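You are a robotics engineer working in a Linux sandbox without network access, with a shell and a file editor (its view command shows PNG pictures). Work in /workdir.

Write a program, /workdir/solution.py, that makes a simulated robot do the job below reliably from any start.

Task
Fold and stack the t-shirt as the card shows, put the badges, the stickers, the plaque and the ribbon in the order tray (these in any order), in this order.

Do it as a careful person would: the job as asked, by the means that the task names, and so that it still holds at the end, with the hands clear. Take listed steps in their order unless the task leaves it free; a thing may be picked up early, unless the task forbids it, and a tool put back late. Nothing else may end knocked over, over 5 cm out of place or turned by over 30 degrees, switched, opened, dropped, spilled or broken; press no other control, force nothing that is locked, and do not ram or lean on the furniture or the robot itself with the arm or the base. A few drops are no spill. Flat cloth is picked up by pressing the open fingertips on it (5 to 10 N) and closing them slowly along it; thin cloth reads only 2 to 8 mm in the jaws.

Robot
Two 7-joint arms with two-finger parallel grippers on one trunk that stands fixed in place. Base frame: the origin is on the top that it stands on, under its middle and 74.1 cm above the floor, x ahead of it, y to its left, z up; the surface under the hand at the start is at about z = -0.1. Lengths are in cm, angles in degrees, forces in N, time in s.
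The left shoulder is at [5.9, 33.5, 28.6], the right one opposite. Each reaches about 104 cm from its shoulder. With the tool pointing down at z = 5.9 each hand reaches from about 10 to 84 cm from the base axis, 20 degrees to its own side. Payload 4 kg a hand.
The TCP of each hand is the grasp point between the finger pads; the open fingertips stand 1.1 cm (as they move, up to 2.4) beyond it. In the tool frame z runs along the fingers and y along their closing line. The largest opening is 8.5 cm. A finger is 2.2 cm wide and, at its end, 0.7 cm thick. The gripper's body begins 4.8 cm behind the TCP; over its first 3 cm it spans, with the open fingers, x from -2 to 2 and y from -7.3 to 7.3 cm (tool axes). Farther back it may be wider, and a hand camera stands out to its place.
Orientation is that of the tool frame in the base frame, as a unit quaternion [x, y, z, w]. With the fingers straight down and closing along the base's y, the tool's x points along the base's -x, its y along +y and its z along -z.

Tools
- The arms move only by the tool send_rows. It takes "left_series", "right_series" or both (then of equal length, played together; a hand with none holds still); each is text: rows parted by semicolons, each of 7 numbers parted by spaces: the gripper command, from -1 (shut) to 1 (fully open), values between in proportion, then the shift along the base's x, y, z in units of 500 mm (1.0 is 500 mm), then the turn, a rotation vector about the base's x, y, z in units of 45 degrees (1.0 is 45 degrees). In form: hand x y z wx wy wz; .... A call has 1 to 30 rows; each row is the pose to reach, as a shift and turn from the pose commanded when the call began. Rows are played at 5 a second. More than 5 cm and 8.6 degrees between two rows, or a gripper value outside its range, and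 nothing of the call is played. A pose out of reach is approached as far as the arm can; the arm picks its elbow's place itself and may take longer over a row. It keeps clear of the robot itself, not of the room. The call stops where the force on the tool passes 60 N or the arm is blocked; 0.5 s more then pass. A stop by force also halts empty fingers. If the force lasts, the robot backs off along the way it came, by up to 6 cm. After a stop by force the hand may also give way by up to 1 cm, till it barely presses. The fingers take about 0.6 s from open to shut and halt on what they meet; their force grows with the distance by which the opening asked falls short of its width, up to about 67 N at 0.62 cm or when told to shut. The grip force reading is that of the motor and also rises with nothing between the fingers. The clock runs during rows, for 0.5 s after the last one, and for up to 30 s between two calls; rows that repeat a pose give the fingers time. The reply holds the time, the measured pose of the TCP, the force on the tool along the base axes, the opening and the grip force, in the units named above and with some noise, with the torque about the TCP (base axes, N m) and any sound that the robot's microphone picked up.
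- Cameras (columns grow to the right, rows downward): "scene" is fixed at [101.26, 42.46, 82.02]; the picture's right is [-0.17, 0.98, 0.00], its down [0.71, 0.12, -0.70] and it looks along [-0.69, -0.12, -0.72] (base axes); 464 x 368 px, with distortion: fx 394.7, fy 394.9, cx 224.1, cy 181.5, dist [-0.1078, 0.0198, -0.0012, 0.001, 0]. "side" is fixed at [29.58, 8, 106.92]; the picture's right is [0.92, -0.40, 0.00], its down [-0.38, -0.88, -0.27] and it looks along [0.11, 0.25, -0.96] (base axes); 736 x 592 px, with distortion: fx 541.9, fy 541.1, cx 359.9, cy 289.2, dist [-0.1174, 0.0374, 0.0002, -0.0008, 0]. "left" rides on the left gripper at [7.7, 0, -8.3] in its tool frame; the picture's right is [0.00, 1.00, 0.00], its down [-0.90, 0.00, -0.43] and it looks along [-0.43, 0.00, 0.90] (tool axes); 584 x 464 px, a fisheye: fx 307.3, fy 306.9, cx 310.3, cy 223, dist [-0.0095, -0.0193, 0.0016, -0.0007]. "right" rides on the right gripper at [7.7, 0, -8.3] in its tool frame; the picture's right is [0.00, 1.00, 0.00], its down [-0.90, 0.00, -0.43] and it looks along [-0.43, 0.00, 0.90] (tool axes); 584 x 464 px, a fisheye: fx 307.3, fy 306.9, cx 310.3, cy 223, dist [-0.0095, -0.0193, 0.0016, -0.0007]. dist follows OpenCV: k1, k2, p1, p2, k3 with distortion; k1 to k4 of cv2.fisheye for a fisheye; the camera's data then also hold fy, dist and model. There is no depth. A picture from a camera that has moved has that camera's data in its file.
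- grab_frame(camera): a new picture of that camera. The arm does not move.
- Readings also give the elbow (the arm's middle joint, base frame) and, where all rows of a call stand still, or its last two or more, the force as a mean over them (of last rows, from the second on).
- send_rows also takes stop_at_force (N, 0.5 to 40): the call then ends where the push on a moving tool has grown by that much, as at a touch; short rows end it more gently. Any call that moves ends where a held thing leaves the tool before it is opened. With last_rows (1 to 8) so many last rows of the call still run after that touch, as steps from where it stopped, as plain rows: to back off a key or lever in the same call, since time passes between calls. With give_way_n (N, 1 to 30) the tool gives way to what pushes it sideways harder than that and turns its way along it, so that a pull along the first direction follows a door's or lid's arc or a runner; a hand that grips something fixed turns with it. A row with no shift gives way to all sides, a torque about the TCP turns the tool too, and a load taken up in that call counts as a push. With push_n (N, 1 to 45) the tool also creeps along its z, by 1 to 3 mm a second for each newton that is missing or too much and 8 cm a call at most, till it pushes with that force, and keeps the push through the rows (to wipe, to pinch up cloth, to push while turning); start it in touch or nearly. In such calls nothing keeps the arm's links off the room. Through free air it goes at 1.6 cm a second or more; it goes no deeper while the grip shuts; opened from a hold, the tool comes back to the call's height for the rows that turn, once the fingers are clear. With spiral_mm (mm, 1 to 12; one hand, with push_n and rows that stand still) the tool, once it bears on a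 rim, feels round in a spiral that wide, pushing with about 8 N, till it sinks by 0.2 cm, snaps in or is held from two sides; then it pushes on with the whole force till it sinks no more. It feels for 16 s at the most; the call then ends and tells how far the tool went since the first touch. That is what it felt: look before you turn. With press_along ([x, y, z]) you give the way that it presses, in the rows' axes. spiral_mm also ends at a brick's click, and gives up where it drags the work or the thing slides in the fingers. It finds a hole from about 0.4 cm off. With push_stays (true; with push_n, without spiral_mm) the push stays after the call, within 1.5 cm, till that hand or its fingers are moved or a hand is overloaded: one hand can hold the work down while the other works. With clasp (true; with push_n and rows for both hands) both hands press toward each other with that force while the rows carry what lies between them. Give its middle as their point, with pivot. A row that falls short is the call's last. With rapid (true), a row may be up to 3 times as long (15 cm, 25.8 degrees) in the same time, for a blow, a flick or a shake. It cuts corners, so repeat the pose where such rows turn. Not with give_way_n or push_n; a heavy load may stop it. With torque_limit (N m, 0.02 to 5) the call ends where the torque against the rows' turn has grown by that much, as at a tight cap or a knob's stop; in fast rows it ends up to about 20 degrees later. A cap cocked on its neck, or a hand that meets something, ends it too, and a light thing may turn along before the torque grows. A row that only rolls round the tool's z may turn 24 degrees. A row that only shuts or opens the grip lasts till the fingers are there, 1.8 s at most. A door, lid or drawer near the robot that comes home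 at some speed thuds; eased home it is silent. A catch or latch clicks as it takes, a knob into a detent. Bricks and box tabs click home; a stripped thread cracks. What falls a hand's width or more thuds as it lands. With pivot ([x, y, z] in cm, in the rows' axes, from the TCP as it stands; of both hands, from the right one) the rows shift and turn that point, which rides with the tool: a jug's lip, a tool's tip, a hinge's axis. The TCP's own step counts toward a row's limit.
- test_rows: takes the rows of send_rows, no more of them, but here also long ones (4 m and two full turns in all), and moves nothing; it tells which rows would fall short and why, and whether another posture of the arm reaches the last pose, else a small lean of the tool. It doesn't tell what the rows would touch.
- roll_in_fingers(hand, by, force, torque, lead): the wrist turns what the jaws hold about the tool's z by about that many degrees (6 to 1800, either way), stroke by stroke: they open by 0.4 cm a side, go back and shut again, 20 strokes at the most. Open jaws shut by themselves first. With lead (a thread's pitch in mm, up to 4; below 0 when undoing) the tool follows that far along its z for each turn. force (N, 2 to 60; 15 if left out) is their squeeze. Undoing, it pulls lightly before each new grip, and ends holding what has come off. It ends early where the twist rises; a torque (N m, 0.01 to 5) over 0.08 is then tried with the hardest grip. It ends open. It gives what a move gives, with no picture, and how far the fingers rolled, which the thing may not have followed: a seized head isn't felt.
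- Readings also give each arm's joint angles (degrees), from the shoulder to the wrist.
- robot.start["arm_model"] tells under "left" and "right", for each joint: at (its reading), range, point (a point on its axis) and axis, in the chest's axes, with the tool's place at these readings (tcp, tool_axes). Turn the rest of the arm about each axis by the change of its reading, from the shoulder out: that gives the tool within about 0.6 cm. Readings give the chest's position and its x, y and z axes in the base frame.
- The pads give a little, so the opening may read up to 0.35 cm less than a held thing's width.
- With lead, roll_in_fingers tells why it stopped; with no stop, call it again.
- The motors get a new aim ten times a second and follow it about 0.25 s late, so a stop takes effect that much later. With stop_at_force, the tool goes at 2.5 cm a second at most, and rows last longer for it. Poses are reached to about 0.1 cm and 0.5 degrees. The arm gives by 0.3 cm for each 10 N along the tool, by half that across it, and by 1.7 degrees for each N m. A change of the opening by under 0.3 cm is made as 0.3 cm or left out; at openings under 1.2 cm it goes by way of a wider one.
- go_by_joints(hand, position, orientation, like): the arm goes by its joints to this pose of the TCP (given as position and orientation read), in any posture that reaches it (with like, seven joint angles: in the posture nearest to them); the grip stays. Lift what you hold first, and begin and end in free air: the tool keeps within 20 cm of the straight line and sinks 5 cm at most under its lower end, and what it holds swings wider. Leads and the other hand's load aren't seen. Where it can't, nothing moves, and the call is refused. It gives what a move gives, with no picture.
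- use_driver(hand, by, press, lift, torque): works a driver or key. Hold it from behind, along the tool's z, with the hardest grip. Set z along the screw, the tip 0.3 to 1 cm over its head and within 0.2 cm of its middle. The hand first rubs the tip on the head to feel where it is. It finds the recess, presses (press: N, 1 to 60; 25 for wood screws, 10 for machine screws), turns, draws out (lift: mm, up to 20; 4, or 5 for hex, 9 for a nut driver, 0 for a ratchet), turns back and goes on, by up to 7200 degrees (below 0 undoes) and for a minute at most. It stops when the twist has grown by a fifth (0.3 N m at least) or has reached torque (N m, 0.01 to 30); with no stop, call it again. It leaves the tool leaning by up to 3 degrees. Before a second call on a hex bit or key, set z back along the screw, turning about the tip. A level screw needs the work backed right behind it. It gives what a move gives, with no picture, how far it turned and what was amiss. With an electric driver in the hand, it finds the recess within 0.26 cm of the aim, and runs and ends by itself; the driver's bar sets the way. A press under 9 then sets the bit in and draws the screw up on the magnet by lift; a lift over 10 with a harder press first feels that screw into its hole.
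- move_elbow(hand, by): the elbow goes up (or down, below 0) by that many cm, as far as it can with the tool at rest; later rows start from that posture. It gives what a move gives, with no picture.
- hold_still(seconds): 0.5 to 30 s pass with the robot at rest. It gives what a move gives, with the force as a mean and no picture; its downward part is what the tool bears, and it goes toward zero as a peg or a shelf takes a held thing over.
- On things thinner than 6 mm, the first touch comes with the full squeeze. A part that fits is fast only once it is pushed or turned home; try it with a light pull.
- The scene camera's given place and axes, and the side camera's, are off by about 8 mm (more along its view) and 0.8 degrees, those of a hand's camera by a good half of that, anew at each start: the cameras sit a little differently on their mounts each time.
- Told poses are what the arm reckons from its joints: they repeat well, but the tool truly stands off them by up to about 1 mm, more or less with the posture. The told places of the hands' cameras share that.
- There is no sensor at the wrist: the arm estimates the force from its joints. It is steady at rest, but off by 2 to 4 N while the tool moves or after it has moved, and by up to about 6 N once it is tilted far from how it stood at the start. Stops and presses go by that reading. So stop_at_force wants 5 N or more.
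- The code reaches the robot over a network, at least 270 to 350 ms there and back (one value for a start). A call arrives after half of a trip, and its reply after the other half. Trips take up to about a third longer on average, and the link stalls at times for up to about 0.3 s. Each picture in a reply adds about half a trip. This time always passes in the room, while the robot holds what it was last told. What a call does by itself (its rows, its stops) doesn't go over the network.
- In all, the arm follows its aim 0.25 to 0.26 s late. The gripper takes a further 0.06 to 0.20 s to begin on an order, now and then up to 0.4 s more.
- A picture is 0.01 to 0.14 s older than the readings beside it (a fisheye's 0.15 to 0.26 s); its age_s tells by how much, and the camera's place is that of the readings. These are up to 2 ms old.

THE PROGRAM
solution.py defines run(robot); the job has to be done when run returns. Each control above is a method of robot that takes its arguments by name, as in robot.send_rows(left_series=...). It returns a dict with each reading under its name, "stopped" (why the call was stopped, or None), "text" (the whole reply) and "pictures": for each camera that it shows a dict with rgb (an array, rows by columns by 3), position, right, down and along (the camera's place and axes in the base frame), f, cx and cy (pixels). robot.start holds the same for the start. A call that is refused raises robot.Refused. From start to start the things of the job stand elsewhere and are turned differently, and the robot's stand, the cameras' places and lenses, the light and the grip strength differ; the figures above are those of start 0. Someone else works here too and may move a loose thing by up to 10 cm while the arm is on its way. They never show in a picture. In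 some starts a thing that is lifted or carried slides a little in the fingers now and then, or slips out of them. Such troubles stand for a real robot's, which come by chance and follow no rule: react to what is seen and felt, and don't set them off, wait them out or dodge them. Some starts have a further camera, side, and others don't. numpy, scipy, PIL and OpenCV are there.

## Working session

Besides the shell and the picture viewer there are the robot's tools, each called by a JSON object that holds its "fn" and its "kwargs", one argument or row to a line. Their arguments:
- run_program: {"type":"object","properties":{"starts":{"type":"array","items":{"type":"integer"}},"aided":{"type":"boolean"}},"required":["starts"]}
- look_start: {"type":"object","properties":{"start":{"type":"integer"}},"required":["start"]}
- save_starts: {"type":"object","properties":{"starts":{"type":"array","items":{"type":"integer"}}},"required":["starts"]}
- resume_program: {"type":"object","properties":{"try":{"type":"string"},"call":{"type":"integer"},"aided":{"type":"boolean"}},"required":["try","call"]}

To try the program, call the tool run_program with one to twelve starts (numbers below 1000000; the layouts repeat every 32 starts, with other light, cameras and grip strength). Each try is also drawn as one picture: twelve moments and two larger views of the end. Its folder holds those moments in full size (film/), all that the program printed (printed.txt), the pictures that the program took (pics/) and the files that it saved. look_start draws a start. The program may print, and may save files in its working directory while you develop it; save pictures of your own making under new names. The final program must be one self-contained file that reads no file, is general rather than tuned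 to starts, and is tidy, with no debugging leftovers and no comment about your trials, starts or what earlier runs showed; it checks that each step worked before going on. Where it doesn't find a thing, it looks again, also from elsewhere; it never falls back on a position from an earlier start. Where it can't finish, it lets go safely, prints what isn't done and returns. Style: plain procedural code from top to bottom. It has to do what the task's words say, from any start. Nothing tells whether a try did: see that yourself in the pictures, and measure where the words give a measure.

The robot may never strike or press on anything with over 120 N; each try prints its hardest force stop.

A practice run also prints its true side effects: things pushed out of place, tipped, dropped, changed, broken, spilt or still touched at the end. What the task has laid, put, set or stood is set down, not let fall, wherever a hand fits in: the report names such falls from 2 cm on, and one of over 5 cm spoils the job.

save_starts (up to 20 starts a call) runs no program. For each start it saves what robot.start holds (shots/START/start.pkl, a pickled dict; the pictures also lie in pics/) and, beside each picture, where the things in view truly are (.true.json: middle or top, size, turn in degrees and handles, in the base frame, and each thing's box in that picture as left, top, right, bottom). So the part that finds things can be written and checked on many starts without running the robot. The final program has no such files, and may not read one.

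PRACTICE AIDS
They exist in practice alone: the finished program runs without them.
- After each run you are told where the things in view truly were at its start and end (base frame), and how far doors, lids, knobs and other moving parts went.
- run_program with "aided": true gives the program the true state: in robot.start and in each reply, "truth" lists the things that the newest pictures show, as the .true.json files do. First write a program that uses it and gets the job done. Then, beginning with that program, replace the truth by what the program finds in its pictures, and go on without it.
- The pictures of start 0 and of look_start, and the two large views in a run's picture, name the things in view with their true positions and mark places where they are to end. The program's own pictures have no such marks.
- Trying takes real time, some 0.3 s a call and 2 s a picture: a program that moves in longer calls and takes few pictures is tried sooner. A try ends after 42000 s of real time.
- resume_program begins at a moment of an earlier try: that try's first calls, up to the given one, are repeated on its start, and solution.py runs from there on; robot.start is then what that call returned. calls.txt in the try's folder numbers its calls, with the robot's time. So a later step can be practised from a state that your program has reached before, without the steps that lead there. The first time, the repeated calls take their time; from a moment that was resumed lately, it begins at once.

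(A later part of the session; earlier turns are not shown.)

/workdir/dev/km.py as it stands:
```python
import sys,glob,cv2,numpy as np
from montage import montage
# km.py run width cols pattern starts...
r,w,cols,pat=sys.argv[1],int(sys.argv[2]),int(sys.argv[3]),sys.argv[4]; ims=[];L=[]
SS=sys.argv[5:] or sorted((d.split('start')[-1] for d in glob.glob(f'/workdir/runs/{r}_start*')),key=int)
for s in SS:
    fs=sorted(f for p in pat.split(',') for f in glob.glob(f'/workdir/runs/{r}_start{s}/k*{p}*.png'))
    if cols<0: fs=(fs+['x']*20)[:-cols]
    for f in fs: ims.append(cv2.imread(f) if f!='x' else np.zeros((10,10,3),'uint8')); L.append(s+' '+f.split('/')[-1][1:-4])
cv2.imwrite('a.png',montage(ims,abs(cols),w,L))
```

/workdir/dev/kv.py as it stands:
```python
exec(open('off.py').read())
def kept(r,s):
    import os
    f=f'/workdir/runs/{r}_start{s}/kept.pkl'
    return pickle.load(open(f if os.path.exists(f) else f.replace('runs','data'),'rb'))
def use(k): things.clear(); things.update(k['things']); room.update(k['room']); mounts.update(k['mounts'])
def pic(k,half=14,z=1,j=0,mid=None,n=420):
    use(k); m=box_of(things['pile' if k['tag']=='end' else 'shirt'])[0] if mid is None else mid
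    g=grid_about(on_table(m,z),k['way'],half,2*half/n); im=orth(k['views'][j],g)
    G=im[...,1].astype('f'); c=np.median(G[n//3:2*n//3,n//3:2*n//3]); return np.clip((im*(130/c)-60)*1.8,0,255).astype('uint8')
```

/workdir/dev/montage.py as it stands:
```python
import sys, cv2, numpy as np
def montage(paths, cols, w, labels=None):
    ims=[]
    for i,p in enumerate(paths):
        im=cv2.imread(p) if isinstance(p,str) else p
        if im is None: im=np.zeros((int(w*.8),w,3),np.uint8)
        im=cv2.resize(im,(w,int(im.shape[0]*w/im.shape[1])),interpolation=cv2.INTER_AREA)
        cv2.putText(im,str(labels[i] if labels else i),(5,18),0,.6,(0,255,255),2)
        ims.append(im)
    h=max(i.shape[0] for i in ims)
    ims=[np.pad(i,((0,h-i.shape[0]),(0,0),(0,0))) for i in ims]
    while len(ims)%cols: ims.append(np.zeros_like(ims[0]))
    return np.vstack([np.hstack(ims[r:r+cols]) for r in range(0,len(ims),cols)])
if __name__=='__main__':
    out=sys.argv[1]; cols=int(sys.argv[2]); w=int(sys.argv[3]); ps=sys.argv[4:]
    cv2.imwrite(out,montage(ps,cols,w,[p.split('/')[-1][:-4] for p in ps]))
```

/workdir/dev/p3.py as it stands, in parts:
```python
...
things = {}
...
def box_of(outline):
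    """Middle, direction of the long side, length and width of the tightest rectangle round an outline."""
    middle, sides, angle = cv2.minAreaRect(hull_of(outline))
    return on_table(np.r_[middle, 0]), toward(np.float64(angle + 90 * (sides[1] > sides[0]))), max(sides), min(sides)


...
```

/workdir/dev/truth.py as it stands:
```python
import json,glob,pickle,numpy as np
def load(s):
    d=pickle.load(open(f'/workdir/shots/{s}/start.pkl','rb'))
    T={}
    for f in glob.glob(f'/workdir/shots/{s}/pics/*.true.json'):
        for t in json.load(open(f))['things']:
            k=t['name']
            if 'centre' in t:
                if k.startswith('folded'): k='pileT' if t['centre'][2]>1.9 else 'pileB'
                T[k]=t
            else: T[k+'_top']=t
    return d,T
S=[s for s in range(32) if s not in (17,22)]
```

View /workdir/dev/a.png

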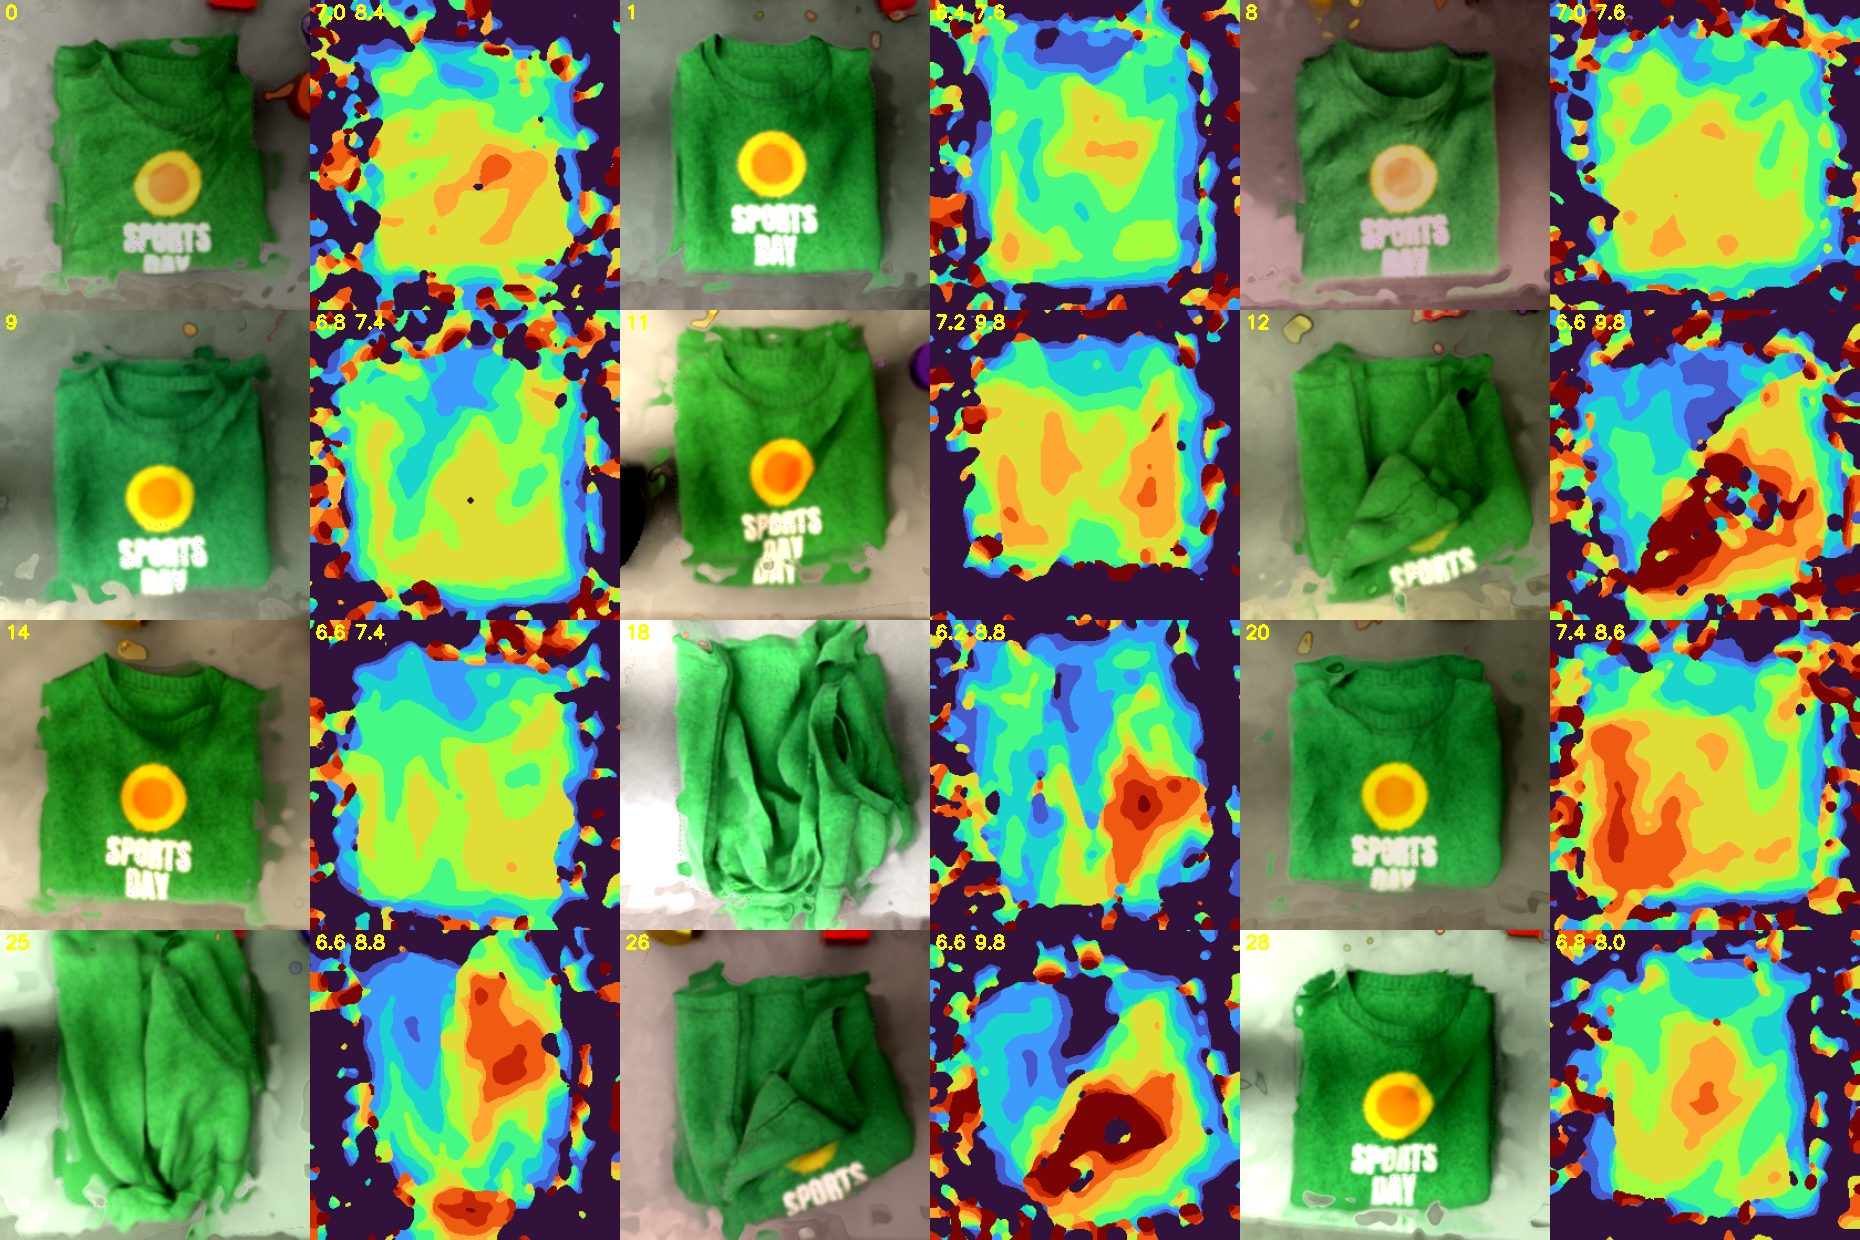

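```bash
cd /workdir/dev && cat > t39.py <<'E'
exec(open('kv.py').read())
r=sys.argv[1]; ims=[];L=[]
for s in sys.argv[2:]:
    K=kept(r,s); i=[j for j,k in enumerate(K) if k['tag']=='hem'][0]; p=[j for j,k in enumerate(K) if k['tag']=='packet1'][0]
    for k in (K[i-1],K[p-1]):
        use(k); w=k['way']; o=things['shirt']; m=box_of(o)[0]; m=m+w*(((o-m)@w).max()-9)
        im=pic(k,half=12,mid=m,n=360)[:230]
        for u in (6.8,-6.8): cv2.circle(im,(int(180+u*15),int((3+5.2)*15)),3,(255,0,255),-1)
        ims.append(im); L.append(s)
cv2.imwrite('a.png',montage(ims,6,310,L))
E
python3 t39.py 023 12 26 18 25 0 1 8 14 28 9 20 11; python3 montage.py b.png 6 310 $(for s in 12 18 8; do for p in 1 2; do echo ../runs/023_start$s/{s,l,r}_packet$p.png; done; done)
```

```text
(no output)
```

View /workdir/dev/a.png

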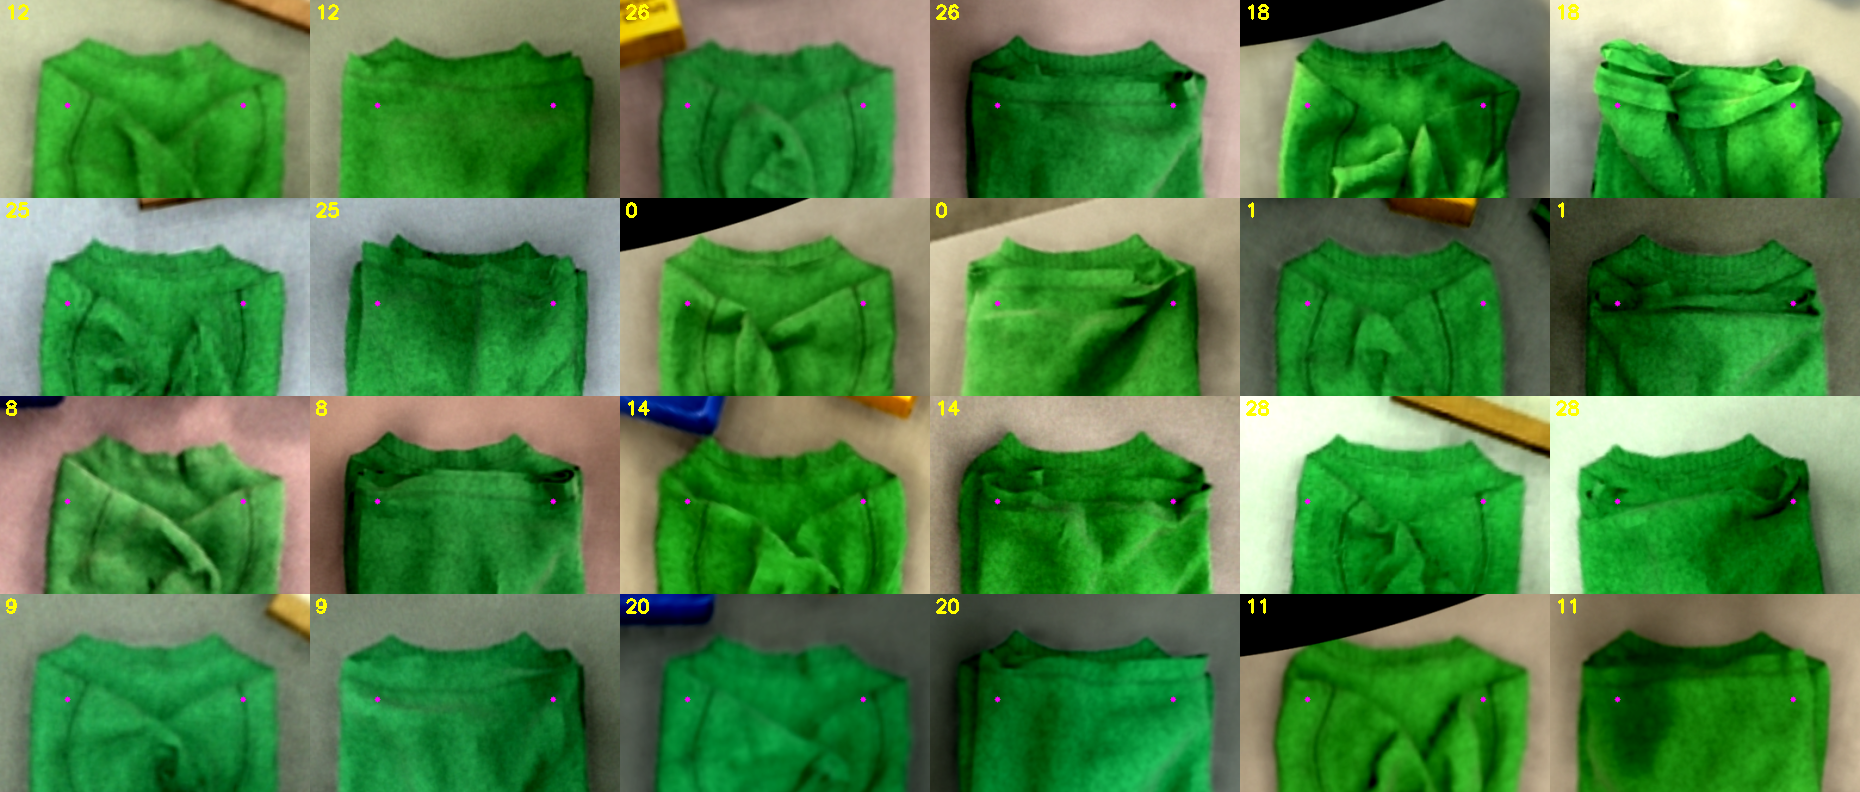

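View /workdir/dev/b.png

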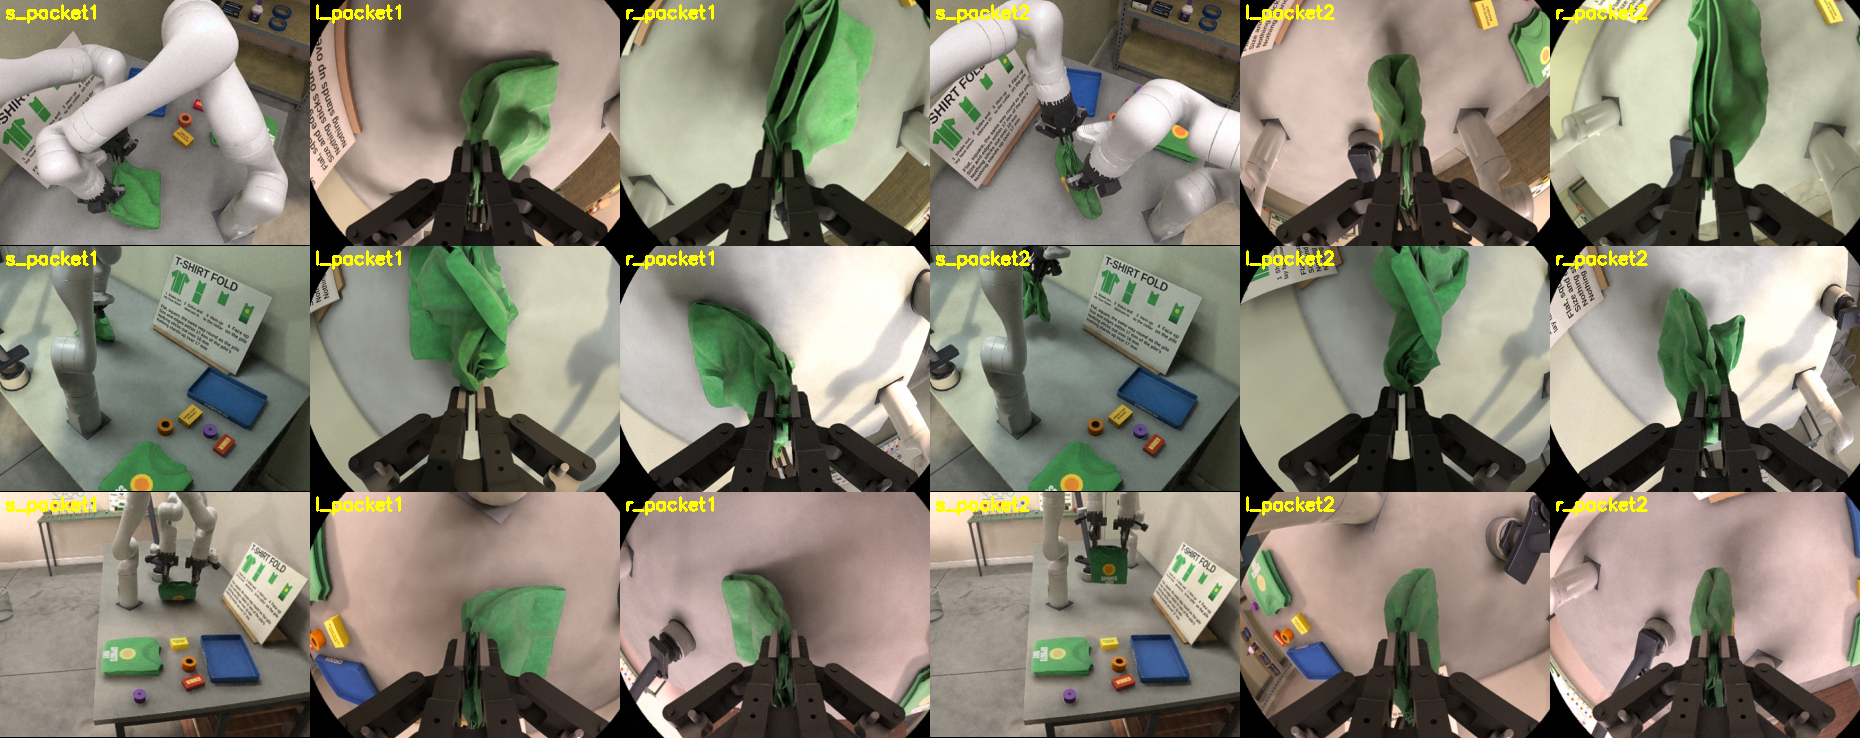

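```bash
cd /workdir/dev && for s in 12 26 18 25 0 1 8 14 28 9 20 11; do echo $s $(grep -B1 -A3 packet1 ../runs/023_start$s/log.txt | grep -oE "w[0-9.]+"); done;  python3 montage.py b.png 6 310 $(for s in 12 26 25; do for p in 1 3; do echo ../runs/023_start$s/{s,l,r}_packet$p.png; done; done); python3 km.py 023 260 -7 lay,side,pull,hem,short 18 8 11
```

```text
12 w0.48 w0.68 w0.48 w0.44 w0.48 w0.44 w0.44 w0.44 w0.44 w0.41
26 w0.68 w0.32 w0.68 w0.32 w0.68 w0.32 w0.65 w0.32 w0.65 w0.32
18 w0.48 w0.76 w0.48 w0.76 w0.48 w0.72 w0.44 w0.72 w0.44 w0.72
25 w0.52 w0.69 w0.48 w0.69 w0.48 w0.64 w0.32 w0.6 w0.32 w0.6
0 w0.65 w0.65 w0.65 w0.65 w0.65 w0.65 w0.65 w0.65 w0.65 w0.59
1 w0.68 w0.59 w0.65 w0.59 w0.65 w0.59 w0.43 w0.59 w0.43 w0.59
8 w0.67 w0.73 w0.64 w0.73 w0.64 w0.73 w0.64 w0.73 w0.64 w0.67
14 w0.65 w0.61 w0.65 w0.61 w0.61 w0.61 w0.61 w0.51 w0.61 w0.55
28 w0.69 w0.69 w0.39 w0.64 w0.39 w0.64 w0.37 w0.6 w0.32 w0.6
9 w0.61 w0.65 w0.61 w0.61 w0.55 w0.61 w0.55 w0.61 w0.55 w0.61
20 w0.64 w0.56 w0.6 w0.56 w0.6 w0.56 w0.6 w0.56 w0.6 w0.56
11 w0.56 w0.73 w0.56 w0.73 w0.56 w0.73 w0.49 w0.66 w0.49 w0.66
```

View /workdir/dev/b.png

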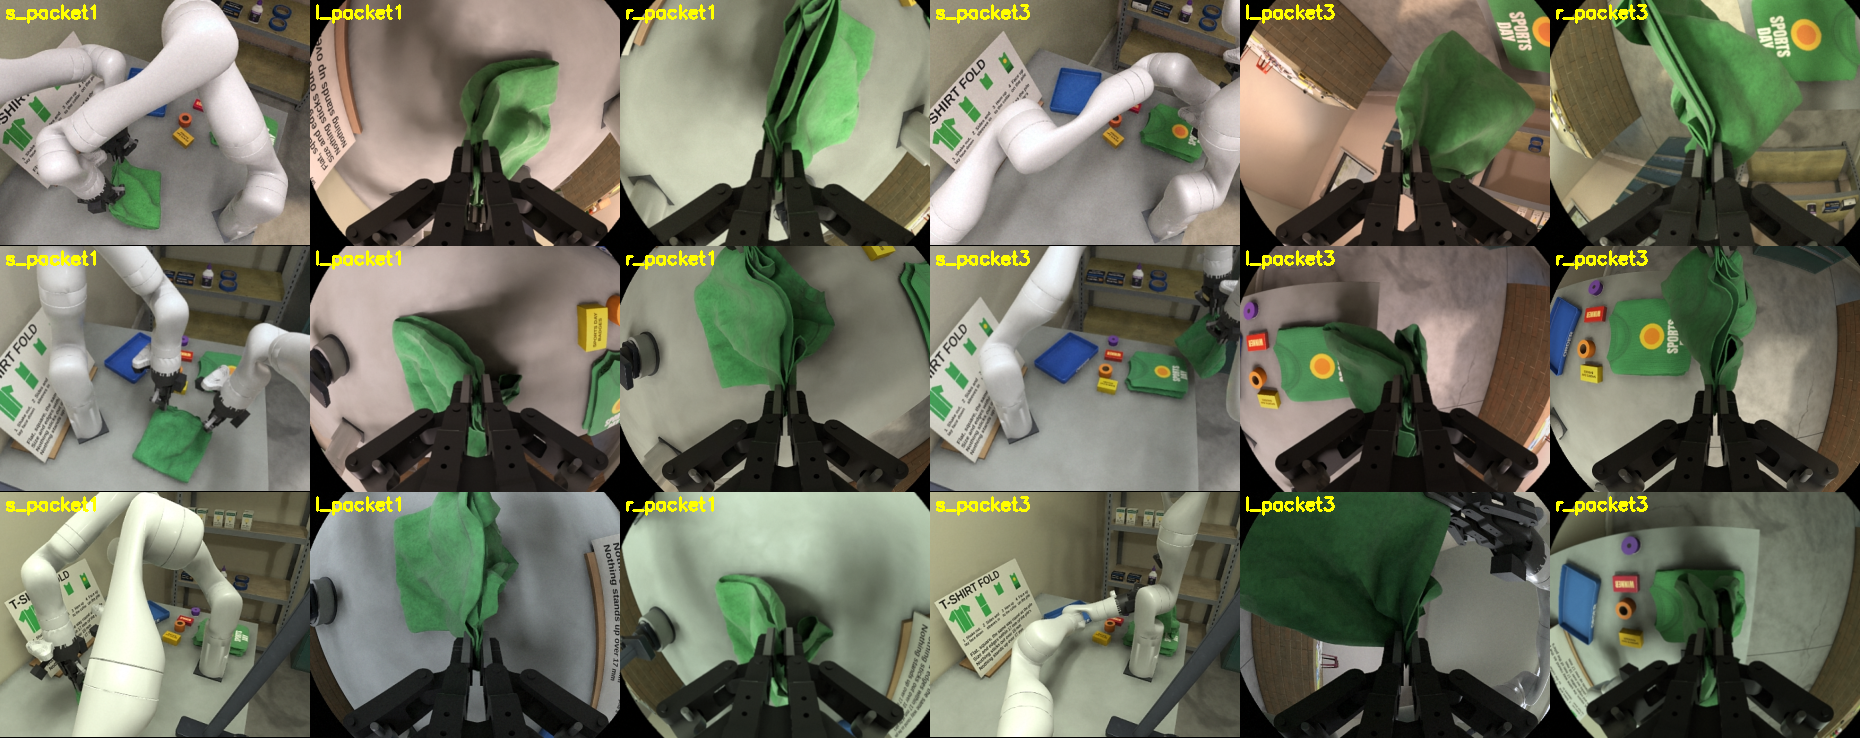

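View /workdir/dev/a.png

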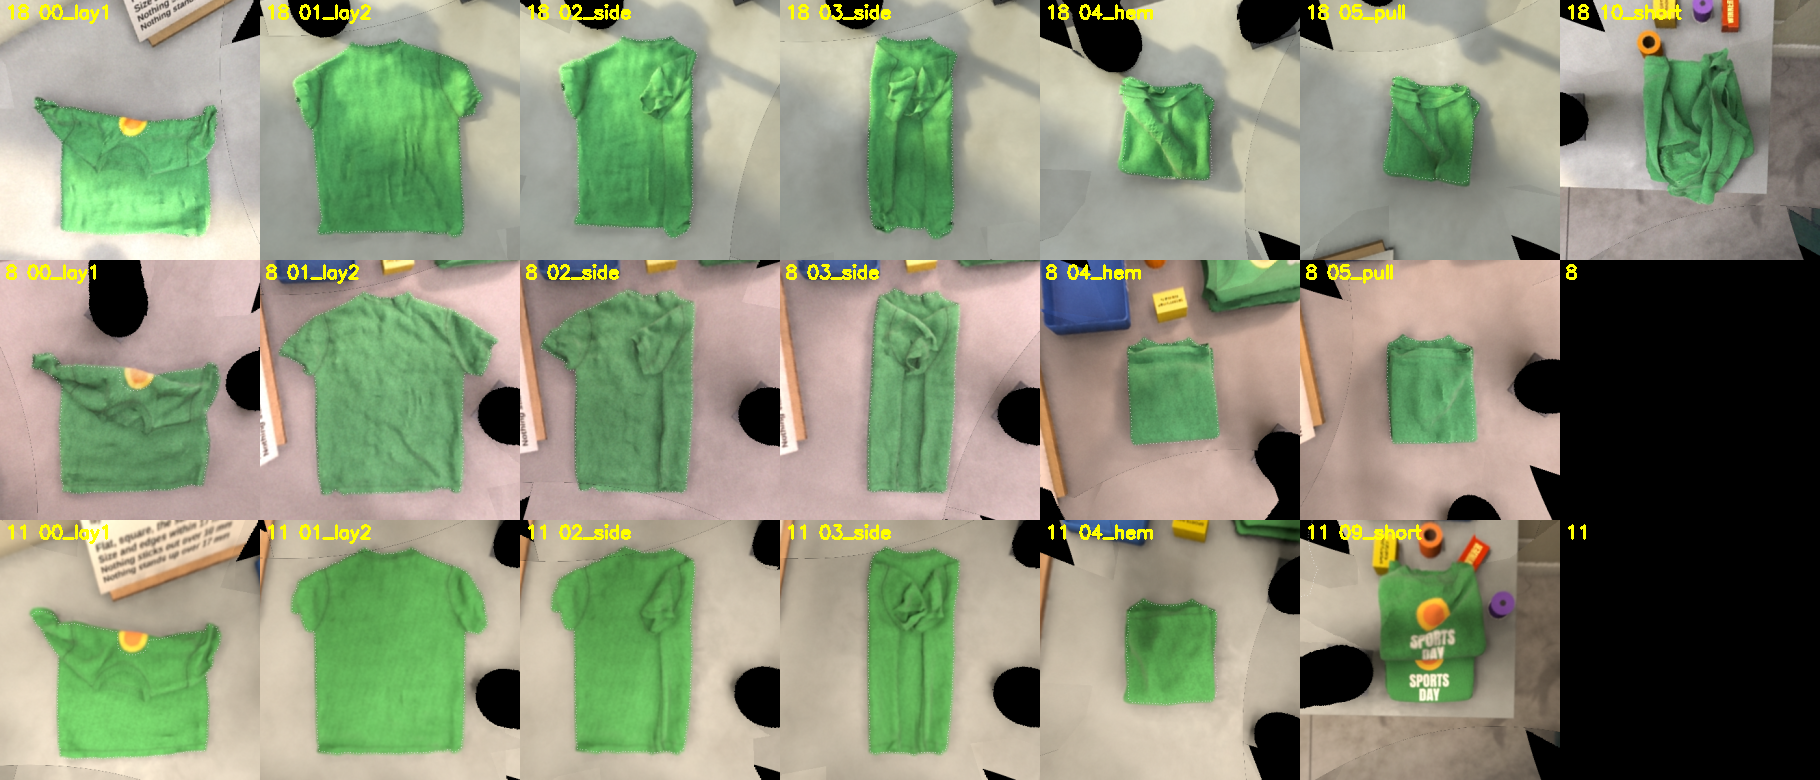

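```bash
cd /workdir/dev && python3 t32.py 023 badges | cut -c1-250; grep -m6 -A2 "^plaque" ../runs/023_start26/log.txt | cut -c1-200; grep -h "fill" ../runs/023_start*/log.txt | awk '{print $2,$4}' | sort | awk '{a[$1]=a[$1]" "$2} END{for(k in a) print k a[k]}'; grep -c Trying ../runs/023_start*/log.txt | tr '\n' ' '; ls ../runs/023_start26/pics | tail -12 | tr '\n' ' '; cat t32.py
```

```text
0 badges [6.3, 4.0, 2.6] 6.5 4.3 4.3 | 4.40 4.4 0.0 ; 4.24 4.28 0.1 ; 4.08 4.08 0.1 ; 3.92 4.05 5.7 | 4.05 1.00 1.00
1 badges [6.6, 4.3, 3.0] 7. 4.6 4.6 | 4.74 4.71 0.1 ; 4.58 4.65 0.6 ; 4.42 4.43 0.5 ; 4.26 4.25 1.4 ; 4.20 4.19 0.1 ; 4.04 4.0 0.0 ; 3.88 3.91 0.5 ; 3.72 3.72 1.3 ; 3.56 3.69 10.3 | 3.69 1.00 1.00 1.00
8 badges [6.3, 4.1, 2.7] 6.4 4.3 4.3 | 4.44 4.48 0.1 ; 4.28 4.28 0.1 ; 4.12 4.09 0.5 ; 3.96 4.09 2.7 ; 3.80 4.03 10.7 | 4.03 1.00 1.00
9 badges [6.7, 4.4, 2.8] 7.2 4.8 4.8 | 4.90 4.92 0.2 ; 4.74 4.77 0.0 ; 4.58 4.64 0.0 ; 4.42 4.45 0.1 ; 4.26 4.35 2.2 ; 4.10 4.31 5.2 | 4.31 1.00 0.99
11 badges [6.8, 4.4, 2.8] 7.2 4.9 4.9 | 5.00 5.04 0.1 ; 4.84 4.83 0.0 ; 4.68 4.72 0.1 ; 4.52 4.51 0.1 ; 4.36 4.44 0.1 ; 4.20 4.41 2.7 ; 4.04 4.41 8.8 | 4.38 1.00 1.00
12 badges [6.5, 4.2, 2.8] 6.8 4.5 4.5 | 4.57 4.59 0.0 ; 4.41 4.39 0.2 ; 4.25 4.28 0.2 ; 4.09 4.15 3.7 | 4.15 1.00 0.99
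14 badges [6.8, 4.4, 2.6] 7.1 4.7 4.7 | 4.81 4.81 0.1 ; 4.65 4.6 0.0 ; 4.49 4.52 0.0 ; 4.33 4.35 1.1 ; 4.17 4.35 4.3 | 4.35 1.00 1.00
18 badges [6.9, 4.5, 2.7] 7.2 4.8 4.8 | 4.86 4.84 0.2 ; 4.70 4.72 0.0 ; 4.54 4.52 0.0 ; 4.38 4.44 1.0 ; 4.22 4.32 4.2 | 4.28 1.00 1.00
20 badges [6.1, 3.9, 2.9] 6.4 4.3 4.3 | 4.39 4.44 0.1 ; 4.23 4.2 0.0 ; 4.07 4.12 0.1 ; 3.91 3.92 0.1 ; 3.75 3.88 9.7 | 3.88 1.00 1.00
25 badges [6.5, 4.2, 2.9] 7. 4.7 4.7 | 4.75 4.72 0.0 ; 4.59 4.63 0.1 ; 4.43 4.44 0.1 ; 4.27 4.4 1.7 ; 4.11 4.35 9.4 | 4.2 1.00 1.00
26 badges [6.6, 4.2, 3.0] 6.9 4.7 4.7 | 4.76 4.8 0.0 ; 4.60 4.6 0.1 ; 4.44 4.49 0.1 ; 4.28 4.28 0.9 ; 4.12 4.2 4.5 | 4.2 1.00 0.99
28 badges [6.6, 4.3, 3.0] 7. 4.7 4.7 | 4.76 4.71 0.0 ; 4.60 4.65 0.1 ; 4.44 4.44 0.1 ; 4.28 4.28 2.4 ; 4.12 4.21 47.6 ; 4.73 4.81 0.0 ; 4.57 4.6 0.3 ; 4.41 4.39 0.1 ; 4.25 4.28 0.0 ; 4.09 4.23 10.9 | 4.23 1.00 1.00 1.00
plaque left cost 0.1 [50.  45.8 -0.7] [ 6.7  4.2  6.7  7.9 65.5] [33.8 57.8 -0.7]
   fill plaque 537 0.51
Trying again: the plaque has been moved
plaque left cost 0.0 [49.9 45.8 -0.7] [ 6.7  4.2  6.7  7.9 66.3] [35.5 58.7 -0.7]
   fill plaque 523 0.52
Trying again: the plaque has been moved
plaque left cost 0.0 [50.  45.8 -0.7] [ 6.8  4.1  6.8  8.  65.3] [35.9 58.9 -0.7]
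   fill plaque 526 0.50
Trying again: the plaque has been moved
plaque left cost 0.1 [50.  45.8 -0.7] [ 6.8  4.1  6.8  8.  65. ] [33.7 57.8 -0.7]
   fill plaque 534 0.50
Trying again: the plaque has been moved
plaque left cost 0.0 [50.  45.8 -0.7] [ 6.8  4.2  6.8  8.  64.8] [36.  58.9 -0.7]
   fill plaque 536 0.51
Trying again: the plaque has been moved
plaque left cost 0.1 [50.  45.8 -0.7] [ 6.8  4.2  6.8  8.  65.4] [34.1 58.1 -0.7]
   fill plaque 538 0.49
Trying again: the plaque has been moved
plaque 0.49 0.49 0.50 0.50 0.51 0.51 0.51 0.52 0.52 0.52 0.78 0.96 0.99 0.99 0.99 1.00 1.00 1.00 1.00 1.00 1.00
badges 1.00 1.00 1.00 1.00 1.00 1.00 1.00 1.00 1.00 1.00 1.00 1.00 1.00 1.00
stickers 0.75 0.76 0.78 0.79 0.87 0.87 0.88 0.89 0.90 0.91 0.91 0.92 0.94
ribbon 0.92 0.92 0.93 0.93 0.93 0.94 0.94 0.94 0.95 0.95 0.95
tray 0.64 0.78 0.89 0.95 0.95 0.95 0.96 0.96 0.97 0.98 0.98 0.98 0.98 0.99 0.99 0.99 0.99 0.99 0.99 0.99 0.99 0.99 0.99 0.99 0.99 1.00 1.00 1.00 1.00 1.00 1.00 1.00 1.00 1.00 1.00 1.00 1.00 1.00 1.00 1.00 1.00 1.00 1.00 1.00 1.00 1.00
../runs/023_start0/log.txt:0 ../runs/023_start1/log.txt:1 ../runs/023_start11/log.txt:0 ../runs/023_start12/log.txt:0 ../runs/023_start14/log.txt:0 ../runs/023_start18/log.txt:0 ../runs/023_start20/log.txt:0 ../runs/023_start25/log.txt:1 ../runs/023_start26/log.txt:10 ../runs/023_start28/log.txt:1 ../runs/023_start8/log.txt:0 ../runs/023_start9/log.txt:0 522_left.json 522_left.png 525_left.json 525_left.png 529_left.json 529_left.png 531_left.json 531_left.png 533_left.json 533_left.png 535_left.json 535_left.png import re,glob,sys
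from truth import load
for name in sys.argv[2:]:
  for d in sorted(glob.glob(f'/workdir/runs/{sys.argv[1]}_start*'),key=lambda d:int(d.split('start')[-1])):
    s=int(d.split('start')[-1]); t=open(d+'/log.txt').read()
    for m in re.finditer(r'^%s (\w+) cost.*?\] \[(.*?)\].*?\n(.*?)\] (down.*?)\n'%name,t,re.S|re.M):
        print(s,name,load(s%32)[1].get(name,{}).get('size'),' '.join(m[2].split()[:3]),'|',' ; '.join(re.findall(r'grip (.*)',m[3])),'|',re.findall(r'w([\d.]+)',m[4])[m[1]=='right'],*re.findall(r'fill \w+ \d+ (.*)',m[3]))
```

```bash
cd /workdir/dev && for s in 1 25 28; do echo == $s; grep -B7 -A1 Trying ../runs/023_start$s/log.txt | cut -c1-220; done; grep -h "^plaque\|^stickers\|^ribbon" ../runs/023_start{0,1,8,9,11,12,14,18,20,25,28}/log.txt | sed 's/cost.*\] \[\(.*\)\] \[.*/\1/' | grep plaque; N=$(ls ../runs/023_start26/pics/*left.png | tail -7 | head -7); python3 montage.py b.png 4 400 $N
```

```text
== 1
[2293s t=555.9] down l: [40.5  5.  21.4] Fz-0.1 w8.53 r: [ 65.1 -39.6   0.8] Fz1.8 w4.28 stopped in row 15 (right hand): the force on the tool changed by as mu
badges right cost 0.1 [ 42.6 -36.6   0. ] [ 7.   4.6  4.6  6.8 10.1] [ 64.  -32.7   0. ]
   fill badges 635 1.00
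   grip 4.74 4.71 0.1
   grip 4.58 4.65 0.6
   grip 4.42 4.43 0.5
   grip 4.26 4.25 1.4
Trying again: stopped in row 4 (right hand): the held thing left the tool; the commanded pose is now the measured one
badges right cost 0.1 [ 42.5 -36.5   0. ] [ 7.   4.1  4.1  6.3 10.7] [ 64.5 -32.9   0. ]
== 25
   grip 4.31 4.35 0.1
   grip 4.15 4.24 4.1
   grip 3.99 4.24 20.5
   fill tray 1385 1.00
[2937s t=684.2] down l: [49.3 22.9 21.5] Fz-1.9 w8.53 r: [ 45.  -59.    0.3] Fz0.5 w4.24 stopped in row 15 (right hand): the force on the tool changed by as mu
stickers right cost 0.4 [ 25.2 -51.7  -0.5] [ 5.3  5.   5.6  6.6 52.6] [ 43.6 -50.2  -0.5]
   fill stickers 414 0.79
Trying again: the fingers missed the stickers
stickers right cost 0.4 [ 25.2 -51.6  -0.5] [ 5.1  5.   5.2  6.5 53.6] [ 43.2 -49.9  -0.5]
== 28
badges right cost 0.2 [ 34.  -32.7  -0.9] [ 7.   4.7  4.7  6.9 16. ] [ 55.9 -32.   -0.9]
   fill badges 633 1.00
   grip 4.76 4.71 0.0
   grip 4.60 4.65 0.1
   grip 4.44 4.44 0.1
   grip 4.28 4.28 2.4
   grip 4.12 4.21 47.6
Trying again: stopped in row 1 (right hand): the held thing left the tool; the commanded pose is now the measured one
badges right cost 0.2 [ 34.  -32.8  -0.9] [ 7.   4.6  4.6  6.8 16. ] [ 55.8 -31.8  -0.9]
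plaque left  6.9  4.2  4.2  6.4 16.5
plaque right   6.1   3.7   3.7   5.9 -20. 
plaque right   6.8   4.    4.    6.2 -21.5
plaque right   6.9   4.2   6.9   8.1 -65.2
plaque right  7.3  4.4  4.4  6.6 28. 
plaque right   6.1   3.7   3.7   5.9 -74.9
plaque right   6.4   3.9   3.9   6.1 -18.3
plaque right 6.2 3.8 3.8 6.  3.9
plaque right  7.1  4.2  4.2  6.4 10.2
plaque right  6.9  4.1  4.1  5.1 67. 
plaque right   6.3   3.8   3.8   6.  -66.8
```

View /workdir/dev/b.png

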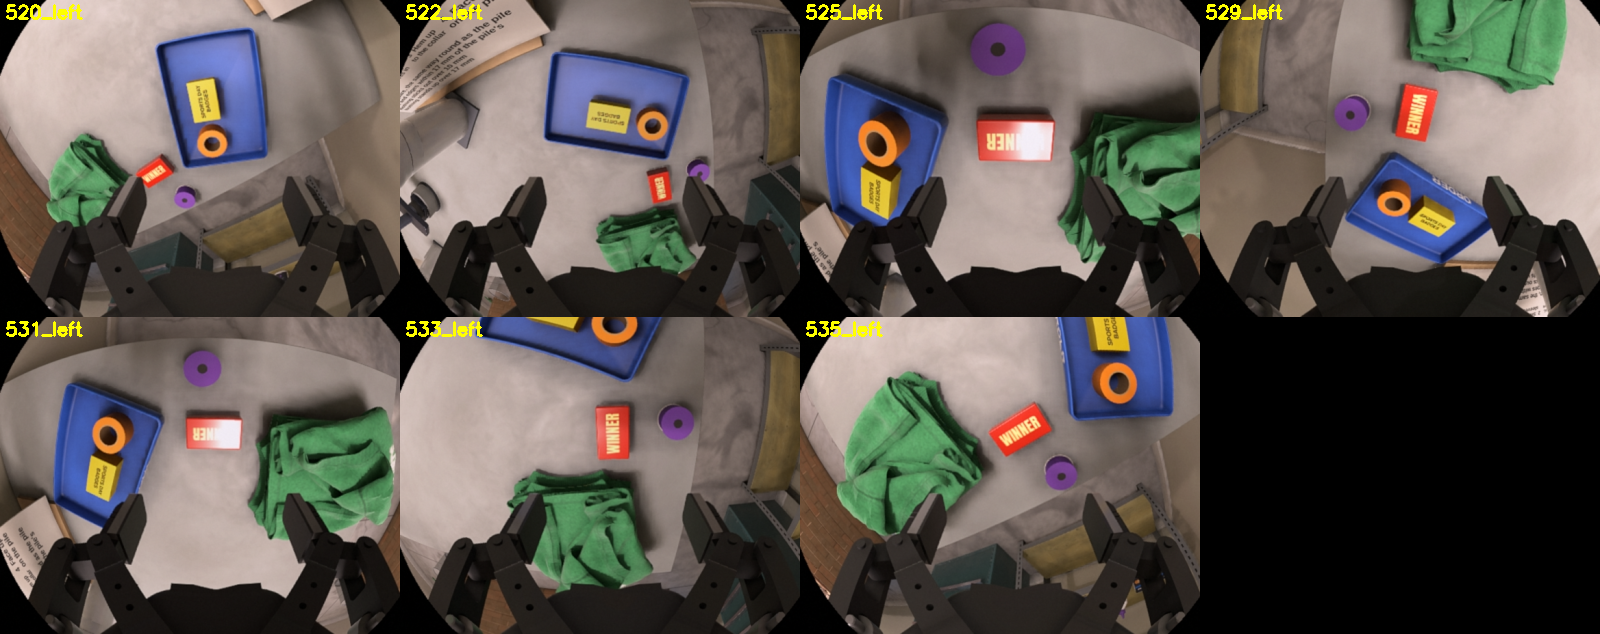

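```bash
cd /workdir/dev && python3 t32.py 022 badges | cut -c1-290; sed -n 1,3p ../runs/023_start1/calls.txt | cut -c1-200; grep -n -B6 -A1 "left the" ../runs/023_start1/calls.txt | cut -c1-260; ls ../runs/023_start1/; python3 t32.py 023 stickers ribbon | cut -c1-200 | awk 'NR%3==0'
```

```text
3 badges [6.6, 4.2, 2.8] 7. 4.7 4.7 | 5.01 4.99 0.0 ; 4.69 4.72 0.1 ; 4.37 4.4 0.1 ; 4.05 4.19 9.6 ; 3.73 4.16 30.3 | 4.16 1.00 1.00
5 badges [6.1, 3.9, 3.0] 6.5 4.4 4.4 | 4.73 4.72 0.1 ; 4.41 4.4 0.1 ; 4.09 4.12 0.1 ; 3.77 3.88 1.6 ; 3.45 3.64 8.7 ; 3.13 3.32 11.8 ; 2.81 3.0 13.9 ; 2.49 2.76 18.0 | 2.76 1.00 1.00
6 badges [6.1, 4.0, 2.9] 6.5 4.4 4.4 | 4.68 4.73 0.0 ; 4.36 4.45 0.1 ; 4.04 4.03 0.1 ; 3.72 3.93 7.2 ; 3.40 3.87 23.3 | 3.87 1.00 1.00
7 badges [6.7, 4.3, 2.8] 7. 4.6 4.6 | 4.93 4.93 0.1 ; 4.61 4.59 0.1 ; 4.29 4.32 0.0 ; 3.97 4.25 12.3 ; 3.65 4.11 35.2 | 4.11 1.00 1.00
11 badges [6.8, 4.4, 2.8] 7.2 4.9 4.9 | 5.19 5.21 0.0 ; 4.87 4.93 0.0 ; 4.55 4.51 0.0 ; 4.23 4.41 3.8 ; 3.91 4.38 11.8 ; 3.59 4.3 21.7 | 4.3 1.00 1.00
12 badges [6.5, 4.2, 2.8] 6.7 4.4 4.4 | 4.73 4.73 0.1 ; 4.41 4.39 0.0 ; 4.09 4.15 3.1 ; 3.77 3.94 15.2 | 3.94 1.00 1.00
15 badges [6.5, 4.2, 2.8] 6.8 4.5 4.5 | 4.80 4.8 0.0 ; 4.48 4.53 0.1 ; 4.16 4.19 2.8 ; 3.84 3.97 12.2 ; 3.52 3.72 14.9 ; 3.20 3.35 12.2 ; 2.88 3.16 23.7 | 3.16 1.00 1.00
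23 badges [6.3, 4.1, 3.0] 6.8 4.6 4.6 | 4.93 4.91 0.2 ; 4.61 4.64 0.1 ; 4.29 4.32 0.2 ; 3.97 4.08 1.8 ; 3.65 3.96 19.1 | 3.96 1.00 0.99
24 badges [6.9, 4.5, 2.9] 7.3 4.8 4.8 | 5.09 5.12 0.0 ; 4.77 4.8 0.0 ; 4.45 4.48 3.1 ; 4.13 4.45 24.7 | 4.45 1.00 1.00
27 badges [6.1, 4.0, 2.6] 6.4 4.3 4.3 | 4.60 4.62 0.1 ; 4.28 4.32 0.0 ; 3.96 4.05 0.1 ; 3.64 3.88 9.9 ; 3.32 3.54 7.0 ; 3.00 3.23 13.6 ; 2.68 2.99 19.5 | 2.99 1.00 1.00
29 badges [6.8, 4.4, 2.7] 7.2 4.9 4.9 | 5.17 5.22 0.0 ; 4.85 4.81 0.0 ; 4.53 4.51 0.1 ; 4.21 4.37 4.0 ; 3.89 4.33 16.5 | 4.33 1.00 1.00
31 badges [6.9, 4.5, 2.9] 7.2 4.8 4.8 | 5.10 5.12 0.1 ; 4.78 4.8 0.0 ; 4.46 4.52 0.0 ; 4.14 4.45 9.0 ; 3.82 4.45 22.3 | 4.39 1.00 0.99
1 0.3 s grab_frame
2 0.8 s grab_frame
3 3.2 s go_by_joints
calls.txt
film
film.png
k00_lay1.png
k01_lay2.png
k02_side.png
k03_side.png
k04_hem.png
k05_pull.png
k10_end.png
k11_tray.png
kept.pkl
l_packet1.png
l_packet2.png
l_packet3.png
l_packet4.png
log.txt
pics
printed.txt
r_packet1.png
r_packet2.png
r_packet3.png
r_packet4.png
s_packet1.png
s_packet2.png
s_packet3.png
s_packet4.png
solution.py
8 stickers [4.9, 4.7, 3.3] 5.3 5.2 5.4 | 5.47 5.52 0.1 ; 5.31 5.32 0.1 ; 5.15 5.12 0.1 ; 4.99 5.04 0.1 ; 4.83 4.84 0.1 ; 4.67 4.76 4.6 ; 4.51 4.76 16.9 | 4.76 0.87 1.00
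12 stickers [4.5, 4.3, 3.0] 4.9 4.7 4.9 | 4.95 4.93 0.1 ; 4.79 4.83 0.4 ; 4.63 4.62 0.0 ; 4.47 4.52 0.1 ; 4.31 4.35 3.1 ; 4.15 4.35 14.0 | 4.35 0.88 1.00
20 stickers [4.3, 4.0, 3.1] 4.8 4.5 4.6 | 4.70 4.72 0.1 ; 4.54 4.52 0.0 ; 4.38 4.4 0.2 ; 4.22 4.28 0.0 ; 4.06 4.24 15.7 | 4.24 0.89 1.00
28 stickers [4.8, 4.6, 3.1] 5.2 5. 5.3 | 5.40 5.41 0.0 ; 5.24 5.2 0.0 ; 5.08 5.13 0.0 ; 4.92 4.92 0.1 ; 4.76 4.81 0.1 ; 4.60 4.71 6.9 ; 4.44 4.71 15.6 | 4.55 0.75 0.98
8 ribbon [4.1, 4.1, 2.6] 4. 3.9 4. | 4.06 4.12 0.0 ; 3.90 4.09 17.1 | 4.09 0.94 0.99
12 ribbon [4.7, 4.7, 2.7] 4.6 4.6 4.7 | 4.81 4.83 0.0 ; 4.65 4.62 1.5 ; 4.49 4.62 6.0 ; 4.33 4.62 14.7 | 4.62 0.93 0.97
20 ribbon [4.2, 4.2, 2.4] 4.2 4.2 4.2 | 4.32 4.32 0.2 ; 4.16 4.12 0.3 ; 4.00 4.12 4.7 ; 3.84 4.12 13.4 | 4.12 0.94 0.95
```

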